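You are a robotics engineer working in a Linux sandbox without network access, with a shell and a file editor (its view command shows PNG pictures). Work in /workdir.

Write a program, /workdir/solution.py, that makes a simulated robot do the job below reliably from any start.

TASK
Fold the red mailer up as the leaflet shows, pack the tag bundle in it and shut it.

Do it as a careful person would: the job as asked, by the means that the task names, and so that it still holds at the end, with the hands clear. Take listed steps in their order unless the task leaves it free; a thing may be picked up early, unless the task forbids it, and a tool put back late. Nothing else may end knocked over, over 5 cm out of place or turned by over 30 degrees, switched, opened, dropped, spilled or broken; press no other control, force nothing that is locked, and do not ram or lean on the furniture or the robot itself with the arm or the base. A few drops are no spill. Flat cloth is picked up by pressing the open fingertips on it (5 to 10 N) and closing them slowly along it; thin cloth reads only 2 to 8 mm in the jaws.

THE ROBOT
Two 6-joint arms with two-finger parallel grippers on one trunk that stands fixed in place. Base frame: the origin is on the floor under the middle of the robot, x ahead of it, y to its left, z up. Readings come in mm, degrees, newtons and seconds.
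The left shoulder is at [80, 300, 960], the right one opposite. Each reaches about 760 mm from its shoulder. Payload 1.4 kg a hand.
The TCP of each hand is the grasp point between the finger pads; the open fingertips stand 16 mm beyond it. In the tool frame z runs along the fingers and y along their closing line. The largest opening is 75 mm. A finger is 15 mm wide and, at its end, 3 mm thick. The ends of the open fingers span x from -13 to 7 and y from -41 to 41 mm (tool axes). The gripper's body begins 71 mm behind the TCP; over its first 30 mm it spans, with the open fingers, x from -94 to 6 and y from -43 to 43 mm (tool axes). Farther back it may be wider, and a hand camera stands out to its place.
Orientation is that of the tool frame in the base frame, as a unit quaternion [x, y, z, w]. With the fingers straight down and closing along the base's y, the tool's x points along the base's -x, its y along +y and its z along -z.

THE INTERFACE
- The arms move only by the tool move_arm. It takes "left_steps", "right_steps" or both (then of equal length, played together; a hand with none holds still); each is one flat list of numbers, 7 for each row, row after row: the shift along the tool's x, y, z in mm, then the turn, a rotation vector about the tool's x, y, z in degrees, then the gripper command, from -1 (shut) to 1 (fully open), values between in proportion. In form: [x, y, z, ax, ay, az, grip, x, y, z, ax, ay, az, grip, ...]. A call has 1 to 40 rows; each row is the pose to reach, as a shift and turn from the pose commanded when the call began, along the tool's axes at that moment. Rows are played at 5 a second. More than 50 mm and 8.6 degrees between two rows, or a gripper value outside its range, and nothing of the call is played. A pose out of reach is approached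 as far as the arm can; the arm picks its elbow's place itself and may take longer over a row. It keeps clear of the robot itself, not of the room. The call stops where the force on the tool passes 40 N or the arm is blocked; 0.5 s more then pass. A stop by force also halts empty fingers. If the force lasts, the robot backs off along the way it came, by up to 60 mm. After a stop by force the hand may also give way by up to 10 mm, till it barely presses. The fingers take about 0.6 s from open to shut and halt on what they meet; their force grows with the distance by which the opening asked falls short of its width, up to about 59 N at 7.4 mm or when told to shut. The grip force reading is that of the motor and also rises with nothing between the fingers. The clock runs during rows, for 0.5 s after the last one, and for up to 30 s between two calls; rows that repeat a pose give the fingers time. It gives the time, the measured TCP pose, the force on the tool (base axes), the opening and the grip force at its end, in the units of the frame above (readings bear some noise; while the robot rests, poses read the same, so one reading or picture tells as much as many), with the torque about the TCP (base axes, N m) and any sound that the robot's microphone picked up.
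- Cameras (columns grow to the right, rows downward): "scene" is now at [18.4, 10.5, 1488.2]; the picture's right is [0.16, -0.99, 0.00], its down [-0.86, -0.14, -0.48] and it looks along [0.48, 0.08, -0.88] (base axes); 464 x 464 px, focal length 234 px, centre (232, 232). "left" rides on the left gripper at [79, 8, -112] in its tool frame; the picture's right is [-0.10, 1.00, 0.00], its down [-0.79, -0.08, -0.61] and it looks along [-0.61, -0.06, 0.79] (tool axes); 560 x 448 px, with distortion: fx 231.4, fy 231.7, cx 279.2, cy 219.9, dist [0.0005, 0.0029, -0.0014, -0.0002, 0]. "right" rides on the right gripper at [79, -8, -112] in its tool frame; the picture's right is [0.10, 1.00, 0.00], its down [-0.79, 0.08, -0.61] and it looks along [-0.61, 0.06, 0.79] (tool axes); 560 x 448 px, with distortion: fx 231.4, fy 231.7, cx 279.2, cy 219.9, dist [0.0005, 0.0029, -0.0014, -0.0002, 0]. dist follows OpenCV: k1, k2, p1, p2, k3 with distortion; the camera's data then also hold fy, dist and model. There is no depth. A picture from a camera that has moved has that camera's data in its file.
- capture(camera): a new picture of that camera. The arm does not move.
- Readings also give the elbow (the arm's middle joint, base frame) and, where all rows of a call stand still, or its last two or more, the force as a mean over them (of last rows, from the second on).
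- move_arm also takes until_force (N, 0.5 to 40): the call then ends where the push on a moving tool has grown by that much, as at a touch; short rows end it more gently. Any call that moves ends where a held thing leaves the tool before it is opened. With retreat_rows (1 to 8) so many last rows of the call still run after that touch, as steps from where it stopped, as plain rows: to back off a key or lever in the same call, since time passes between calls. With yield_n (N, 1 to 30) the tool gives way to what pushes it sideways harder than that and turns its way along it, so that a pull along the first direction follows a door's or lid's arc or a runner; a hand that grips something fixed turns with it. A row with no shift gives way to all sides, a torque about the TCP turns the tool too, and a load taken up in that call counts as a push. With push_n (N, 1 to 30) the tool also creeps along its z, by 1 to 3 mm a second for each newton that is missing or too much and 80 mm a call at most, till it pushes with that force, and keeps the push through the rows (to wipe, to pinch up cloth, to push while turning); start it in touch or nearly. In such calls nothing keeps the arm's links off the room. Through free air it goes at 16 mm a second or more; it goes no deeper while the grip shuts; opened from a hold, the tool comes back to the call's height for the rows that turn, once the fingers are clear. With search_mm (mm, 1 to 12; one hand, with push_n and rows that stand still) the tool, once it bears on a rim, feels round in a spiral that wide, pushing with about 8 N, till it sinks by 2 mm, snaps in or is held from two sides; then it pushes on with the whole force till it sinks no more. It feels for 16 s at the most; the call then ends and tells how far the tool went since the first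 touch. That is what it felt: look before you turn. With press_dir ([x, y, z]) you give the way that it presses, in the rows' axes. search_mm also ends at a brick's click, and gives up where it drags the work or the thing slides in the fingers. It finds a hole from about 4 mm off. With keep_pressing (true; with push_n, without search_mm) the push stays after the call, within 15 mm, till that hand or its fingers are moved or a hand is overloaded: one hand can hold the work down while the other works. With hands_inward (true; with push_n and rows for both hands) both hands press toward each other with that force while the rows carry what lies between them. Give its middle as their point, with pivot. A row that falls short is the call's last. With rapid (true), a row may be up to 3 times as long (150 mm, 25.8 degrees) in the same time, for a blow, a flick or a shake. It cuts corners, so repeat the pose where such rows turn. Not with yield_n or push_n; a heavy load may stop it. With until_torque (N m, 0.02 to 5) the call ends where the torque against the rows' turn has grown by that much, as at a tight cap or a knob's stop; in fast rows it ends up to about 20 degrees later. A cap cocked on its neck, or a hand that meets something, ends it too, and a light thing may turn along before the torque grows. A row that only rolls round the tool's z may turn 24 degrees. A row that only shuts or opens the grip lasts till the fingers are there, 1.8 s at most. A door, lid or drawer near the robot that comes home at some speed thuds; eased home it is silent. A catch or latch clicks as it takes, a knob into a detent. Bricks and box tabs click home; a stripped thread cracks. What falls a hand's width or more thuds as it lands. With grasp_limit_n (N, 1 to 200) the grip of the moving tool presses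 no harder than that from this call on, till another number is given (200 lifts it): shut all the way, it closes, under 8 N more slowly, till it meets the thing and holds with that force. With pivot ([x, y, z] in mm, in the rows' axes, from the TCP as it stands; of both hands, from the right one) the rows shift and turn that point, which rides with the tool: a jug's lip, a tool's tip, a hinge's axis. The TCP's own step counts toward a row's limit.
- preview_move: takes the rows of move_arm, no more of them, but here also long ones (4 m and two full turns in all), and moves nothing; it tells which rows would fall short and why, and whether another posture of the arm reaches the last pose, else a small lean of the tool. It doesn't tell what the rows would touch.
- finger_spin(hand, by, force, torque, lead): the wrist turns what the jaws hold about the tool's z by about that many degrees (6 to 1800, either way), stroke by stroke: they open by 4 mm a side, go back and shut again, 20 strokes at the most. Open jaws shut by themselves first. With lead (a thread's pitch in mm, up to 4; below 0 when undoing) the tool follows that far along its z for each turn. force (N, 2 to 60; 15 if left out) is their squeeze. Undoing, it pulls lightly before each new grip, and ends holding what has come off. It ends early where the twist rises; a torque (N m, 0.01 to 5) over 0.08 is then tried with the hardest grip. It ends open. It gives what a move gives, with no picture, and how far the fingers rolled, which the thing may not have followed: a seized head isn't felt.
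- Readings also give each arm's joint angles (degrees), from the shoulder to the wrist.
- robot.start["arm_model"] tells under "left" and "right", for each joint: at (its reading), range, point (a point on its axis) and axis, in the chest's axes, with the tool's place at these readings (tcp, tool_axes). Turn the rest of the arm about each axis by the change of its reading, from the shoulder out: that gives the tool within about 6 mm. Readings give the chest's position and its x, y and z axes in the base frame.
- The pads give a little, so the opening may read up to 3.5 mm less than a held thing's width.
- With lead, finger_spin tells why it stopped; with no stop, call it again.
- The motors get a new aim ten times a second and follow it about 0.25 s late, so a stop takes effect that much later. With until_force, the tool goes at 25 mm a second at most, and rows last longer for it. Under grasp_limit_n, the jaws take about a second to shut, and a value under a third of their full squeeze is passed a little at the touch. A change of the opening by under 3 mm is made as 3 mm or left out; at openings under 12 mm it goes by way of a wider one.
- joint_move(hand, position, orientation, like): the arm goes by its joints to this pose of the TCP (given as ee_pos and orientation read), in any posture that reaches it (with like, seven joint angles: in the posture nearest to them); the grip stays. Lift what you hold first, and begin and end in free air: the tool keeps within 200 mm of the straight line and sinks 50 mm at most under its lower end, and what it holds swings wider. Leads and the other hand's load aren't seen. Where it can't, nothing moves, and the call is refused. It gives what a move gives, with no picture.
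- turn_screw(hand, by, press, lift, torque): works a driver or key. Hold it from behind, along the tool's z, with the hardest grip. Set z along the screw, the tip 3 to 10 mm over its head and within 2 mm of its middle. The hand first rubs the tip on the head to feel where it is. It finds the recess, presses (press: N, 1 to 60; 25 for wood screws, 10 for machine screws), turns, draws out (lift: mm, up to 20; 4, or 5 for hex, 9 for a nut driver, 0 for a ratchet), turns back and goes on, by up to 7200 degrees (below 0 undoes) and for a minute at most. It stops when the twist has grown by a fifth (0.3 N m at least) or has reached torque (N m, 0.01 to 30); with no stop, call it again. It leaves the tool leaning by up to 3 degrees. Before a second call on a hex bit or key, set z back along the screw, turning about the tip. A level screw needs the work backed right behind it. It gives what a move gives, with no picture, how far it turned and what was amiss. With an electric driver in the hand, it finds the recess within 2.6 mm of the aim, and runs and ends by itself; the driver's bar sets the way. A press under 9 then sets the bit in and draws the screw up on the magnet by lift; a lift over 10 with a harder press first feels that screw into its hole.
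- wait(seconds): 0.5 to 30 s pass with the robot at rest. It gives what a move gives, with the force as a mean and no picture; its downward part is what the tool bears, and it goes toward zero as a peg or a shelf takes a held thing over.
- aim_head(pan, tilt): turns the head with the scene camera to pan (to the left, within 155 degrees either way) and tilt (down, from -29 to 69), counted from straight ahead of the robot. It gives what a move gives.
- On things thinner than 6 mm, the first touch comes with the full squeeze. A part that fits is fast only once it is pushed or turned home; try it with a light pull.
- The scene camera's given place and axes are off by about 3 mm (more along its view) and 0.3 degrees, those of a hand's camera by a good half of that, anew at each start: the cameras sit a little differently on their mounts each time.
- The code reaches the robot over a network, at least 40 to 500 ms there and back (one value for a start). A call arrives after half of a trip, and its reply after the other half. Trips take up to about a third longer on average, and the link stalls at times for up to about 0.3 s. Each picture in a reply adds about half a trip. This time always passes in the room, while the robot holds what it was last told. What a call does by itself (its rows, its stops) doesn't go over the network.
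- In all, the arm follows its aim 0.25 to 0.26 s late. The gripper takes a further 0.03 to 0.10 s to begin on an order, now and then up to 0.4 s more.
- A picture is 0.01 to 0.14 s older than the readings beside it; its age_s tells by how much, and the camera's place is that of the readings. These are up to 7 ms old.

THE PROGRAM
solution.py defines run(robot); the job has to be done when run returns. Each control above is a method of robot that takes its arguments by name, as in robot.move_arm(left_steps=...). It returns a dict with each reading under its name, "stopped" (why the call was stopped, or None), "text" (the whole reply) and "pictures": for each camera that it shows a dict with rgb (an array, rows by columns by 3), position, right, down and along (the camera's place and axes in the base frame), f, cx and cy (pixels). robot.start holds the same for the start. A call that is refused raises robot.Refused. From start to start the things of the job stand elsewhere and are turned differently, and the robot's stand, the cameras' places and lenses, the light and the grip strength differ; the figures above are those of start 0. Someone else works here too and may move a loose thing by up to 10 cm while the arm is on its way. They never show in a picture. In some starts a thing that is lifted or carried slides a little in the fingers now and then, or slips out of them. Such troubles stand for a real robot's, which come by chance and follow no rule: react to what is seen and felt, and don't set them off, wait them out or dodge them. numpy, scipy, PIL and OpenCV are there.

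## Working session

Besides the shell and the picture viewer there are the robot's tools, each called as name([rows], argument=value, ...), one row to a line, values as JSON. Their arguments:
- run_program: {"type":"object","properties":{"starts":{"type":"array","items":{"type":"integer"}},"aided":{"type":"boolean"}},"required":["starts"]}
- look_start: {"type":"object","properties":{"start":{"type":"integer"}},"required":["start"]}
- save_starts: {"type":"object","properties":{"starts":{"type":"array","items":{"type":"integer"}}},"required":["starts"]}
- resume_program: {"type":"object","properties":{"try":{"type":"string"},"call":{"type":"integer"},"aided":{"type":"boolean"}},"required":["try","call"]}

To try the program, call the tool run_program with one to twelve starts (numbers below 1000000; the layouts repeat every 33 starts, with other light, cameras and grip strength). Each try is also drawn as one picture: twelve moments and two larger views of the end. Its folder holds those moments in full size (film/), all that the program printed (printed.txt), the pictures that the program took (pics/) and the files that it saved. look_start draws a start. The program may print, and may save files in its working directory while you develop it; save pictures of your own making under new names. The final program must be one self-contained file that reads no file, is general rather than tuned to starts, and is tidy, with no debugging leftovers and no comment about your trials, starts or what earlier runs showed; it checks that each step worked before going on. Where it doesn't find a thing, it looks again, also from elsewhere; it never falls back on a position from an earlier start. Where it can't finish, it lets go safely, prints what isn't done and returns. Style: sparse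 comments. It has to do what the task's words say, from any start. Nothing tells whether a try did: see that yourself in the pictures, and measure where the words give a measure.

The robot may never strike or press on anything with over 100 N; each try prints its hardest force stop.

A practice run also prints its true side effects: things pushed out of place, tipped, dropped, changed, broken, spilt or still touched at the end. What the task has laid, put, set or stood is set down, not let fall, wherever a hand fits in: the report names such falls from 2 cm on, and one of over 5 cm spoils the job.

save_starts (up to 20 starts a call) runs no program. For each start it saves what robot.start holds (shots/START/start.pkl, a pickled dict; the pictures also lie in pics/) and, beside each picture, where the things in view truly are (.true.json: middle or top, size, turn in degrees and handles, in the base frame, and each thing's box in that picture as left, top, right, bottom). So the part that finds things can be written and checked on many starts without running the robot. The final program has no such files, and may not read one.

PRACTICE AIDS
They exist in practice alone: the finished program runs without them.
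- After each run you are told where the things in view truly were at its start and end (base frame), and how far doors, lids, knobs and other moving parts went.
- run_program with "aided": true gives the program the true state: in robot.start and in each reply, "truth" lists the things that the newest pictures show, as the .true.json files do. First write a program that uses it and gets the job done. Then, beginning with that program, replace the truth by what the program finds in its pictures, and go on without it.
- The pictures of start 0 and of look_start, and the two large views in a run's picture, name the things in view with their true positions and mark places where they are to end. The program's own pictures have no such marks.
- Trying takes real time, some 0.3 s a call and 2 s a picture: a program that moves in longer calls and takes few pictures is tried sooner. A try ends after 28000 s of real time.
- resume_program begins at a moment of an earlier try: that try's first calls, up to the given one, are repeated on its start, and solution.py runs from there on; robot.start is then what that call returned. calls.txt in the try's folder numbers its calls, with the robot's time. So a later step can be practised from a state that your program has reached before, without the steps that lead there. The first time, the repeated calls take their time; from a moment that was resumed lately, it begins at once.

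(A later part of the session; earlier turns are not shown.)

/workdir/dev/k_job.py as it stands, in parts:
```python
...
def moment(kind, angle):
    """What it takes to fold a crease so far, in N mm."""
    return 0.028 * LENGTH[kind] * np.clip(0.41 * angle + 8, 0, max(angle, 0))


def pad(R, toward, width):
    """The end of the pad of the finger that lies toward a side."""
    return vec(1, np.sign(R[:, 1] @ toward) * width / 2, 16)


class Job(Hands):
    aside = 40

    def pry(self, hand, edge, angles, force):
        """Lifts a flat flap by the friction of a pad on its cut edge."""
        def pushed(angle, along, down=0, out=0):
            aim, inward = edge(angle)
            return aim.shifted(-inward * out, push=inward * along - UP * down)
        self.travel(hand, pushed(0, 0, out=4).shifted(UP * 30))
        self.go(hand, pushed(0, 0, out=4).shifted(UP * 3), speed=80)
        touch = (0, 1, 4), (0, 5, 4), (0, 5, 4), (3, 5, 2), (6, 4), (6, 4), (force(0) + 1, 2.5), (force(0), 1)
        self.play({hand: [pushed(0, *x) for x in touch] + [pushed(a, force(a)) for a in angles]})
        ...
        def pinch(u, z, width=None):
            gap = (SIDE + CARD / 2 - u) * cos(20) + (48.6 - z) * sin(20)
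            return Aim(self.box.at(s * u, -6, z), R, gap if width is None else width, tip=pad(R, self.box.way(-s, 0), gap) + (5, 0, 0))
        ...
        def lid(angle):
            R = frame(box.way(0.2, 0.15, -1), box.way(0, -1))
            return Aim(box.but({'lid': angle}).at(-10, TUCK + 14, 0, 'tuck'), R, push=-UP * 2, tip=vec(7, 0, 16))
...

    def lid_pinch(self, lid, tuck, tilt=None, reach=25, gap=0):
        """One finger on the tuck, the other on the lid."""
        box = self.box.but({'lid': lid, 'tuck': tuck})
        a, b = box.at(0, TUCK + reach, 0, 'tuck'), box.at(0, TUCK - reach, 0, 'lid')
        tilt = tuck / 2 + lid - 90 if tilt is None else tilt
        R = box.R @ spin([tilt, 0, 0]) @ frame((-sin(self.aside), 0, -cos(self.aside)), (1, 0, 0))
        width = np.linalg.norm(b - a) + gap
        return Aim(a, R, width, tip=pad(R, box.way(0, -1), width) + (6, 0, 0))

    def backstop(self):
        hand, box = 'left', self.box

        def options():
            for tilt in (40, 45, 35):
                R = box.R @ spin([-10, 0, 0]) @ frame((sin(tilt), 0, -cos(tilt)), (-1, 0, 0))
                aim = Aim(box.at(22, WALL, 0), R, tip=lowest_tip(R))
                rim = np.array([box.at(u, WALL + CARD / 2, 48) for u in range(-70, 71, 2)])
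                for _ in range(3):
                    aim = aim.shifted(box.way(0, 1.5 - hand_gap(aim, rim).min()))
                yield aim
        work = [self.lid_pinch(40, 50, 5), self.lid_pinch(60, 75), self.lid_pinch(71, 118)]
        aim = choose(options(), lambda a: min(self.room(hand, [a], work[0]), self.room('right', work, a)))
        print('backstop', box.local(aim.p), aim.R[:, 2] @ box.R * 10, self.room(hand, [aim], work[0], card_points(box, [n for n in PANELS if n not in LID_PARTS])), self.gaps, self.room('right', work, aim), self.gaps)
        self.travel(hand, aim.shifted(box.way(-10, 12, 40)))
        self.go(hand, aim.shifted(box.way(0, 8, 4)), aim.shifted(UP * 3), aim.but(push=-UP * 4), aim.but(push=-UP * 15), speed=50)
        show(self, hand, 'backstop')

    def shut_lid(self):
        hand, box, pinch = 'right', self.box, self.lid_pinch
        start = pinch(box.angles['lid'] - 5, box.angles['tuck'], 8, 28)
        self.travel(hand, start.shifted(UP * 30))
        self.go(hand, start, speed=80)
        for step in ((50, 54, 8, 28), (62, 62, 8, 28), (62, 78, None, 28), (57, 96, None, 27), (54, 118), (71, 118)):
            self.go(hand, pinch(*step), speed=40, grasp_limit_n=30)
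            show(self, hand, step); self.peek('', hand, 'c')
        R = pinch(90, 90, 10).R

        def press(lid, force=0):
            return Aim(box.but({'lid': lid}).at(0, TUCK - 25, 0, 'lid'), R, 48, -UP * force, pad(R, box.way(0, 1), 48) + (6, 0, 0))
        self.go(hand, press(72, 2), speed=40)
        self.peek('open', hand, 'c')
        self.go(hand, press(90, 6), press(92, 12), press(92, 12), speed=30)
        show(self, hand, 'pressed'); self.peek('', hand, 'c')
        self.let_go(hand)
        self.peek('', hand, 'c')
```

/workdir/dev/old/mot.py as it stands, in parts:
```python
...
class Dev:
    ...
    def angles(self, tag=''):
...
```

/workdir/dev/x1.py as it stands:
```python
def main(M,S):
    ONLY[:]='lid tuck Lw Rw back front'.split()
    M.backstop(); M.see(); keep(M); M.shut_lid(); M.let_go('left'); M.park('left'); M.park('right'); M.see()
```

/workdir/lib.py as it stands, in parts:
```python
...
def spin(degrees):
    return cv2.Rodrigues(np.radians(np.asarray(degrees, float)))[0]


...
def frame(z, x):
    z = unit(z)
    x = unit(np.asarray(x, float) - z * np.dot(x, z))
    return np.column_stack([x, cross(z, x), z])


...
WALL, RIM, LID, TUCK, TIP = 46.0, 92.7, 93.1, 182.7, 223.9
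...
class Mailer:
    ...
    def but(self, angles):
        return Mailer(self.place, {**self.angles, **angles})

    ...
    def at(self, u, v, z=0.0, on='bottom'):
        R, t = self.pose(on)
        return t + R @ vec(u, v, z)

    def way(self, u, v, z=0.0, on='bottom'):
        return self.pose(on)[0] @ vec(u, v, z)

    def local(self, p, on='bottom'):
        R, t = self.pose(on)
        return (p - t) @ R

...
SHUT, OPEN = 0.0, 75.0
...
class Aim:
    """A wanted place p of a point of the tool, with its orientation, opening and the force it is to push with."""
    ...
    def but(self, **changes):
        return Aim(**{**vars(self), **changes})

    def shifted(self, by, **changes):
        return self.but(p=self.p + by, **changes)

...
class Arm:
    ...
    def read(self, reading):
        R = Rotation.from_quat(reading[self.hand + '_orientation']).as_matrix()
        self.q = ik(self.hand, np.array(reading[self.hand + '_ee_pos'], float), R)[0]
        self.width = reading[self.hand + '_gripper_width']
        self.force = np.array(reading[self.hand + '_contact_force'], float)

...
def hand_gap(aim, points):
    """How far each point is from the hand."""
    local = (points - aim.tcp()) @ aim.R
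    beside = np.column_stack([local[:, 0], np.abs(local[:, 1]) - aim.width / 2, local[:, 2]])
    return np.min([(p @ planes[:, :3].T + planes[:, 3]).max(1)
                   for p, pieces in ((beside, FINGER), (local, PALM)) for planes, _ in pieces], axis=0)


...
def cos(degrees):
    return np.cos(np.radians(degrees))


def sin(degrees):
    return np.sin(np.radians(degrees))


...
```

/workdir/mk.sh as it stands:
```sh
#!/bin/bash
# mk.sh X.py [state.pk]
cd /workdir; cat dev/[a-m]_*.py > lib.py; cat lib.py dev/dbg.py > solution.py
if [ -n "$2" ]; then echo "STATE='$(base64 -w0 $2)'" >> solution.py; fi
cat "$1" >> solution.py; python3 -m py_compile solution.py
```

resume_program(try="063_start11", call=303, aided=true)

```text
start 11: the program ran to its end; ended at 622 s after 27 calls; force stops 0; side effects: none; picture: runs/064_start11/film.png
truly, at the start (base frame, mm): red mailer middle [410.0, -9.0, 741.0], turned -77.0 degrees; tag bundle middle [531.0, -178.0, 751.0], turned 91.0 degrees; red mailer inside top [414.0, -8.0, 742.0], turned -77.0 degrees; red mailer left front ear middle [323.0, 72.0, 741.0], turned to -0.0 degrees (shut 90.0, open 0.0); red mailer left wall top middle [382.0, 118.0, 741.0], turned to -0.0 degrees (shut 90.0, open 0.0); red mailer left outer wall middle [388.0, 93.0, 741.0], turned to -0.0 degrees (shut 90.0, open 0.0); red mailer left inner wall middle [376.0, 143.0, 741.0], turned to 0.0 degrees (shut 90.0, open 0.0); red mailer front wall middle [343.0, -24.0, 741.0], turned to 0.0 degrees (shut 90.0, open 0.0); red mailer left back ear middle [455.0, 101.0, 741.0], turned to 0.0 degrees (shut 90.0, open 0.0); red mailer back wall middle [478.0, 6.0, 741.0], turned to -0.0 degrees (shut 90.0, open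 0.0); red mailer left lid wing middle [527.0, 109.0, 741.0], turned to 0.0 degrees (shut 90.0, open 0.0); red mailer right front ear middle [365.0, -119.0, 741.0], turned to -0.0 degrees (shut 90.0, open 0.0); red mailer lid middle [545.0, 21.0, 741.0], turned to -0.0 degrees (shut 90.0, open 0.0); red mailer right outer wall middle [433.0, -111.0, 741.0], turned to -0.0 degrees (shut 90.0, open 0.0); red mailer right back ear middle [498.0, -90.0, 741.0], turned to 0.0 degrees (shut 90.0, open 0.0); red mailer right wall top middle [439.0, -136.0, 741.0], turned to -0.0 degrees (shut 90.0, open 0.0)
truly, at the end (base frame, mm): red mailer middle [419.0, 96.0, 741.0], turned -80.0 degrees; tag bundle middle [418.0, 93.0, 753.0], turned -79.0 degrees; red mailer left lid wing middle [404.0, 168.0, 803.0], turned to 87.8 degrees (shut 90.0, open 0.0); red mailer left wall top middle [405.0, 174.0, 788.0], turned to 92.9 degrees (shut 90.0, open 0.0); red mailer left outer wall middle [405.0, 176.0, 765.0], turned to 89.4 degrees (shut 90.0, open 0.0); red mailer left inner wall middle [406.0, 171.0, 765.0], turned to 86.2 degrees (shut 90.0, open 0.0); red mailer tuck flap middle [374.0, 88.0, 841.0], turned to 43.3 degrees (shut 90.0, open 0.0)
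truly, parts that move: red mailer left front ear turns from 90 (shut) to 0 (open) degrees: -0 at the start, -0 to -0 on the way, -0 at the end; red mailer left wall top turns from 90 (shut) to 0 (open) degrees: -0 at the start, -0 to 92.9 on the way, 92.9 at the end; red mailer left outer wall turns from 90 (shut) to 0 (open) degrees: -0 at the start, -0 to 89.4 on the way, 89.4 at the end; red mailer left inner wall turns from 90 (shut) to 0 (open) degrees: 0 at the start, 0 to 86.2 on the way, 86.2 at the end; red mailer front wall turns from 90 (shut) to 0 (open) degrees: 0 at the start, 0 to 91.1 on the way, 90.6 at the end; red mailer left back ear turns from 90 (shut) to 0 (open) degrees: 0 at the start, 0 to 0 on the way, 0 at the end; red mailer back wall turns from 90 (shut) to 0 (open) degrees: -0 at the start, -0 to 91.6 on the way, 91 at the end; red mailer left lid wing turns from 90 (shut) to 0 (open) degrees: 0 at the start, 0 to 88.5 on the way, 87.8 at the end
```

```bash
cd /workdir && ./o | cut -c1-190;  python3 sheet.py last '0*[tc]' -c 3 -s 0.9
```

```text
runs/064_start11
backstop [22.  63.4  0. ] [ 6.4 -1.3 -7.5] 3.449729976905587 [ 46.8  17.9  21.4  22.6 273.2 231.6  25.6   3.4  87.8] 17.9303624972777 [ 44.6  17.9  22.6  21.4  89.7  86.5  68.5  99.  189.5]
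2 backstop l at[21.9 62.4  0.2] err[-0.1 -1.   0.2] push[  0.6   0.6 -15.2] F[  2.2   2.2 -13.9] w0.0
      [415.9 103.9 -86.5]  front=90 lid=39 tuck=49 Lw=88
STATE 3
6 (50, 54, 8, 28) r at[  1.5 -53.1  95.1] err[ 1.4 -0.9 -2.2] push[0.9 0.2 1.8] F[ 3.5 -3.7  0.1] w51.8
      [415.8 103.9 -86.5]  front=90 lid=53 tuck=49 Lw=88 Rw=90
8 (62, 62, 8, 28) r at[  1.  -59.5  74.4] err[ 0.8 -1.2  1.8] push[-2.2  0.9 -3.7] F[-0.9 -1.1 -3.6] w49.0
      [415.8 104.1 -86.5]  front=90 back=91 lid=65 tuck=53 Lw=88 Rw=90
10 (62, 78, None, 28) r at[  1.4 -60.2  64.4] err[ 1.  -4.8 -2.4] push[1.3 0.9 1. ] F[ 0.1 -0.5  1.5] w45.0
      [418.  104.4 -86.6]  front=90 back=91 lid=69 tuck=56 Lw=88 Rw=90
12 (57, 96, None, 27) r at[  0.4 -52.5  68. ] err[ 0.5 -5.2 -3. ] push[2.  0.6 1.5] F[ 3.5 -4.7  0.6] w37.1
      [419.5 104.5 -85.9]  front=90 back=91 lid=71 tuck=56 Lw=88 Rw=90
14 (54, 118) r at[  1.2 -46.7  69.2] err[  1.2 -10.6  -4.9] push[-0.6  2.8 -1.3] F[ 2.4 -0.4  0.1] w26.3
      [419.5 104.5 -86. ]  front=90 back=91 lid=72 tuck=60 Lw=88 Rw=90
16 (71, 118) r at[  1.2 -48.8  45.5] err[ 1.2 -8.4 -4.9] push[-4.6  8.2 -7.2] F[-1.7  1.4 -4.7] w26.3
      [419.5 104.6 -86. ]  front=90 lid=85 tuck=60 Lw=88 Rw=90
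     open [419.7 104.7 -86. ]  front=90 back=92 lid=74 tuck=49 Lw=88 Rw=90
20 pressed r at[  2.7 -25.3  48.9] err[ 2.7 -2.   3.9] push[ -6.6   5.3 -25.1] F[ -7.8   6.8 -24.7] w48.2
      [419.5 104.5 -86. ]  front=91 back=91 lid=88 tuck=21 Lw=88 Rw=90
      [415.6  97.6 -82.7]  front=91 back=91 lid=56 tuck=43 Lw=88 Rw=90
      [418.9  96.  -79.9]  tuck=43 Lw=88
```

View /workdir/v/a.png

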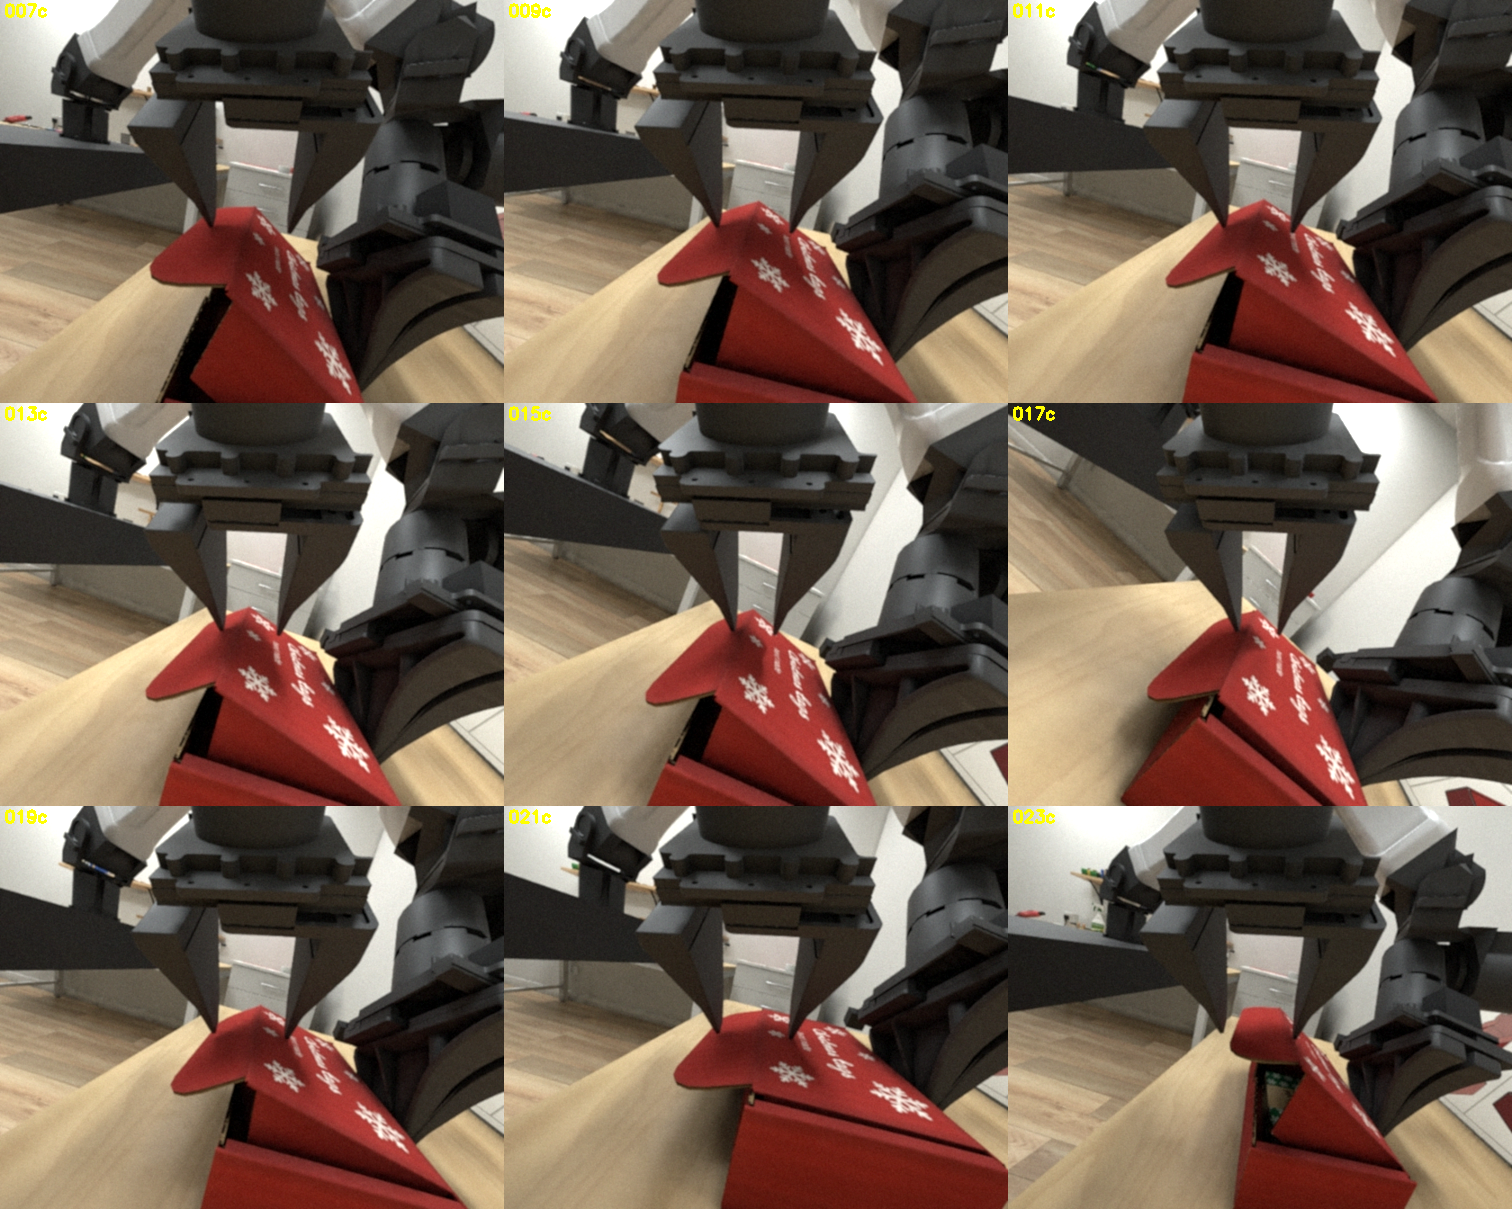

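```bash
cd /workdir && python3 - <<'E'
s=open('dev/k_job.py').read()
a=s.index("    def lid_pinch("); b=s.index("    def backstop(")
s=s[:a]+'''    def lid_pinch(self, lid, tuck, tilt=None, width=None, share=0.0, reach=31):
        """One finger on the tuck, the other over or on the lid."""
        box = self.box.but({'lid': lid, 'tuck': tuck})
        p = box.at(0, TUCK + reach, 0, 'tuck')
        tilt = tuck / 2 + lid - 90 if tilt is None else tilt
        R = box.R @ spin([tilt, 0, 0]) @ frame((-sin(40), 0, -cos(40)), (1, 0, 0))
        width = width or np.linalg.norm(box.at(0, TUCK - reach, 0, 'lid') - p)
        arms = [box.local(p) - box.local(box.at(0, v, 0.8, on)) for v, on in ((LID, 'lid'), (TUCK, 'tuck'))]
        force = share * np.linalg.solve([(-a[2], a[1]) for a in arms], [moment('lid', lid), moment('tuck', tuck)])
        return Aim(p, R, width, box.way(0, *force), pad(R, box.way(0, -1), width) + (6, 0, 0))

'''+s[b:]
s=s.replace("class Job(Hands):\n    aside = 30\n\n","class Job(Hands):\n").replace("class Job(Hands):\n    aside = 40\n\n","class Job(Hands):\n")
s=s.replace("self.lid_pinch(40, 50, 5), self.lid_pinch(60, 75), self.lid_pinch(71, 118)]","self.lid_pinch(40, 50, 5, OPEN), self.lid_pinch(60, 75, 8, OPEN), self.lid_pinch(71, 118)]")
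s=s.replace("start = pinch(box.angles['lid'] - 5, box.angles['tuck'], 8, 28)","start = pinch(box.angles['lid'] - 5, box.angles['tuck'], 5, OPEN)")
s=s.replace("((50, 54, 8, 28), (62, 62, 8, 28), (62, 78, None, 28), (57, 96, None, 27), (54, 118), (71, 118))","((52, 53, 5, OPEN, 0.3), (66, 58, 5, OPEN, 1), (63, 72, 8, OPEN, 1), (59, 88, 12, OPEN, 1), (55, 104, 17, OPEN, 1), (55, 106, None, None, 0.7), (54, 118), (71, 118))")
s=s.replace("aim = aim.shifted(box.way(0, 1.5 - hand_gap(aim, rim).min()))","aim = aim.shifted(box.way(0, -1 - hand_gap(aim, rim).min()))")
open('dev/k_job.py','w').write(s)
E
./mk.sh dev/x1.py runs/063_start11/state22.pk
```

```text
(no output)
```

resume_program(try="063_start11", call=303, aided=true)

```text
start 11: the program ran to its end; ended at 624 s after 31 calls; force stops 0; side effects: none; picture: runs/065_start11/film.png
truly, at the start (base frame, mm): red mailer middle [410.0, -9.0, 741.0], turned -77.0 degrees; tag bundle middle [531.0, -178.0, 751.0], turned 91.0 degrees; red mailer inside top [414.0, -8.0, 742.0], turned -77.0 degrees; red mailer left front ear middle [323.0, 72.0, 741.0], turned to -0.0 degrees (shut 90.0, open 0.0); red mailer left wall top middle [382.0, 118.0, 741.0], turned to -0.0 degrees (shut 90.0, open 0.0); red mailer left outer wall middle [388.0, 93.0, 741.0], turned to -0.0 degrees (shut 90.0, open 0.0); red mailer left inner wall middle [376.0, 143.0, 741.0], turned to 0.0 degrees (shut 90.0, open 0.0); red mailer front wall middle [343.0, -24.0, 741.0], turned to 0.0 degrees (shut 90.0, open 0.0); red mailer left back ear middle [455.0, 101.0, 741.0], turned to 0.0 degrees (shut 90.0, open 0.0); red mailer back wall middle [478.0, 6.0, 741.0], turned to -0.0 degrees (shut 90.0, open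 0.0); red mailer left lid wing middle [527.0, 109.0, 741.0], turned to 0.0 degrees (shut 90.0, open 0.0); red mailer right front ear middle [365.0, -119.0, 741.0], turned to -0.0 degrees (shut 90.0, open 0.0); red mailer lid middle [545.0, 21.0, 741.0], turned to -0.0 degrees (shut 90.0, open 0.0); red mailer right outer wall middle [433.0, -111.0, 741.0], turned to -0.0 degrees (shut 90.0, open 0.0); red mailer right back ear middle [498.0, -90.0, 741.0], turned to 0.0 degrees (shut 90.0, open 0.0); red mailer right wall top middle [439.0, -136.0, 741.0], turned to -0.0 degrees (shut 90.0, open 0.0)
truly, at the end (base frame, mm): red mailer middle [415.0, 108.0, 741.0], turned -82.0 degrees; tag bundle middle [414.0, 106.0, 753.0], turned -82.0 degrees; red mailer left lid wing middle [403.0, 181.0, 802.0], turned to 87.8 degrees (shut 90.0, open 0.0); red mailer left wall top middle [404.0, 186.0, 788.0], turned to 92.9 degrees (shut 90.0, open 0.0); red mailer left outer wall middle [403.0, 189.0, 765.0], turned to 89.4 degrees (shut 90.0, open 0.0); red mailer left inner wall middle [404.0, 184.0, 765.0], turned to 86.2 degrees (shut 90.0, open 0.0); red mailer tuck flap middle [369.0, 102.0, 839.0], turned to 43.9 degrees (shut 90.0, open 0.0); red mailer lid middle [424.0, 110.0, 815.0], turned to 52.5 degrees (shut 90.0, open 0.0)
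truly, parts that move: red mailer left front ear turns from 90 (shut) to 0 (open) degrees: -0 at the start, -0 to -0 on the way, -0 at the end; red mailer left wall top turns from 90 (shut) to 0 (open) degrees: -0 at the start, -0 to 92.9 on the way, 92.9 at the end; red mailer left outer wall turns from 90 (shut) to 0 (open) degrees: -0 at the start, -0 to 89.4 on the way, 89.4 at the end; red mailer left inner wall turns from 90 (shut) to 0 (open) degrees: 0 at the start, 0 to 86.2 on the way, 86.2 at the end; red mailer front wall turns from 90 (shut) to 0 (open) degrees: 0 at the start, 0 to 91.7 on the way, 90.6 at the end; red mailer left back ear turns from 90 (shut) to 0 (open) degrees: 0 at the start, 0 to 0 on the way, 0 at the end; red mailer back wall turns from 90 (shut) to 0 (open) degrees: -0 at the start, -0 to 91.6 on the way, 90.7 at the end; red mailer left lid wing turns from 90 (shut) to 0 (open) degrees: 0 at the start, 0 to 88.5 on the way, 87.8 at the end
```

```bash
cd /workdir && ./o | cut -c1-190;  python3 sheet.py last '0*[tc]' -c 4 -s 0.6
```

```text
runs/065_start11
backstop [22.  61.2  0. ] [ 7.1 -1.2 -7. ] -0.6001346305704227 [ 42.6  19.6   3.8   2.8 269.8 228.7  13.   -0.6  91. ] 2.8228772177842725 [ 41.2  19.6   2.8   3.8  91.7  85.8  64.6  99.  166
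2 backstop l at[21.6 61.   0.1] err[-0.3 -0.3  0.1] push[  0.4   1.  -15. ] F[  1.8   2.7 -14.8] w0.0
      [415.9 103.9 -86.5]  front=90 lid=39 tuck=49 Lw=88
STATE 3
6 (52, 53, 5, 75.0, 0.3) r at[  2.3 -55.2  92. ] err[ 2.3  1.7 -1.5] push[-0.   1.  -0.6] F[ 3.3 -3.3  0.1] w74.9
      [415.9 104.  -86.5]  front=90 back=91 lid=55 tuck=51 Lw=88 Rw=90
8 (66, 58, 5, 75.0, 1) r at[  0.8 -53.3  68.5] err[ 0.7 10.2  3.3] push[-2.8  1.6 -5.9] F[-0.7  0.7 -2.3] w74.9
      [416.  104.1 -86.5]  front=90 back=91 lid=69 tuck=61 Lw=88 Rw=90
10 (63, 72, 8, 75.0, 1) r at[  1.6 -49.3  65.2] err[1.4 8.5 0.3] push[-0.3  2.7 -2.5] F[ 2.3 -0.2 -0.1] w74.9
      [415.9 104.1 -86.5]  front=90 back=91 lid=74 tuck=61 Lw=88 Rw=90
12 (59, 88, 12, 75.0, 1) r at[  2.1 -49.3  65.1] err[ 2.2  0.6 -1.2] push[-0.1  5.  -2.6] F[ 2.4 -0.3  0.3] w74.9
      [416.  104.  -86.4]  front=90 back=91 lid=74 tuck=61 Lw=88 Rw=90
14 (55, 104, 17, 75.0, 1) r at[  3.4 -32.9  67.6] err[ 3.5  8.  -1.1] push[ 0.1  3.1 -0.8] F[ 1.7 -0.6 -0.2] w74.9
      [416.  104.  -86.3]  front=90 back=91 lid=76 tuck=49 Lw=88 Rw=90
16 (55, 106, None, None, 0.7) r at[  3.6 -25.8  71. ] err[ 3.7 14.1  2.7] push[-0.1 -0.  -1. ] F[ 3.9 -4.   1.8] w38.5
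      [416.  104.  -86.3]  front=90 back=91 lid=72 tuck=49 Lw=88 Rw=90
18 (54, 118) r at[  1.  -32.   67.1] err[ 1.   1.1 -1.1] push[ 1.9 -1.4  1.7] F[ 0.8 -4.5 -1.2] w33.5
      [415.9 104.  -86.3]  front=90 back=92 lid=76 tuck=49 Lw=88 Rw=90
20 (71, 118) r at[ -3.2 -32.3  52.8] err[-3.1  3.5  8.4] push[-4.9  6.9 -9.8] F[ 0.3 -0.9 -3.8] w33.1
      [416.  104.  -86.4]  front=90 back=92 lid=86 tuck=44 Lw=88 Rw=90
     open [410.5 105.1 -83.8]  front=90 back=92 lid=76 tuck=44 Lw=88 Rw=90
24 pressed r at[  4.  -15.5  49.7] err[0.2 2.1 4.7] push[ -3.1   2.5 -20.2] F[ -5.1   4.8 -20.3] w48.2
      [413.2 108.7 -82.9]  front=92 back=90 lid=89 tuck=28 Lw=88 Rw=90
      [414.1 109.  -82.3]  front=91 back=91 lid=56 tuck=44 Lw=88 Rw=90
      [415.3 108.5 -81.5]  lid=52 tuck=44 Lw=88
```

View /workdir/v/a.png

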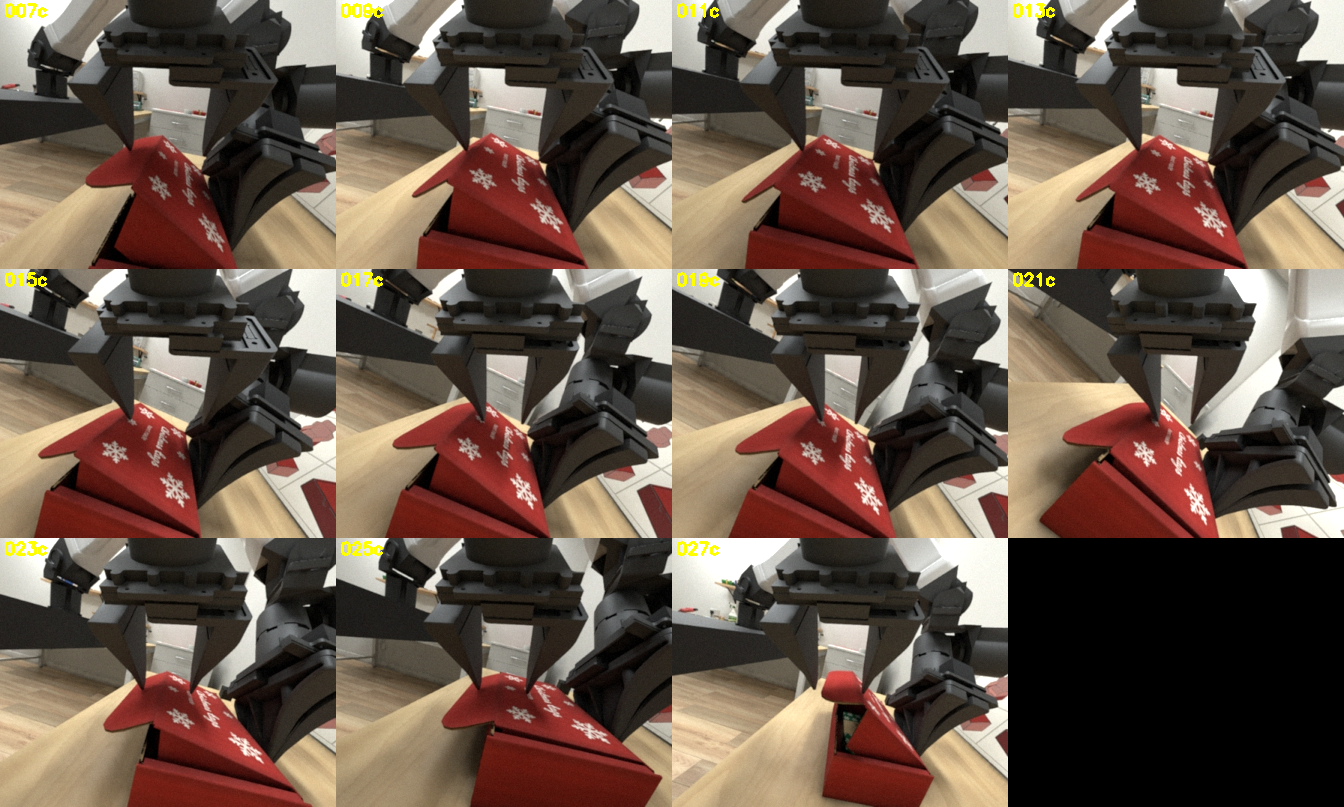

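```bash
cd /workdir && ls dev && wc -l dev/*.py
```

```text
a_kin.py
b_model.py
c_view.py
d_arm.py
dbg.py
e_room.py
edges.pk
edges.py
f_hands.py
fitb.py
fitc.py
k_job.py
layouts.pk
layouts.py
mom.py
mosaic.py
off.py
old
ops.py
ortho.py
vis0.py
x1.py
  115 dev/a_kin.py
   94 dev/b_model.py
  105 dev/c_view.py
  173 dev/d_arm.py
  119 dev/dbg.py
   64 dev/e_room.py
   17 dev/edges.py
  189 dev/f_hands.py
   24 dev/fitb.py
   30 dev/fitc.py
  387 dev/k_job.py
   11 dev/layouts.py
    3 dev/mom.py
   60 dev/mosaic.py
   11 dev/off.py
   28 dev/ops.py
   16 dev/ortho.py
   15 dev/vis0.py
    3 dev/x1.py
 1464 total
```

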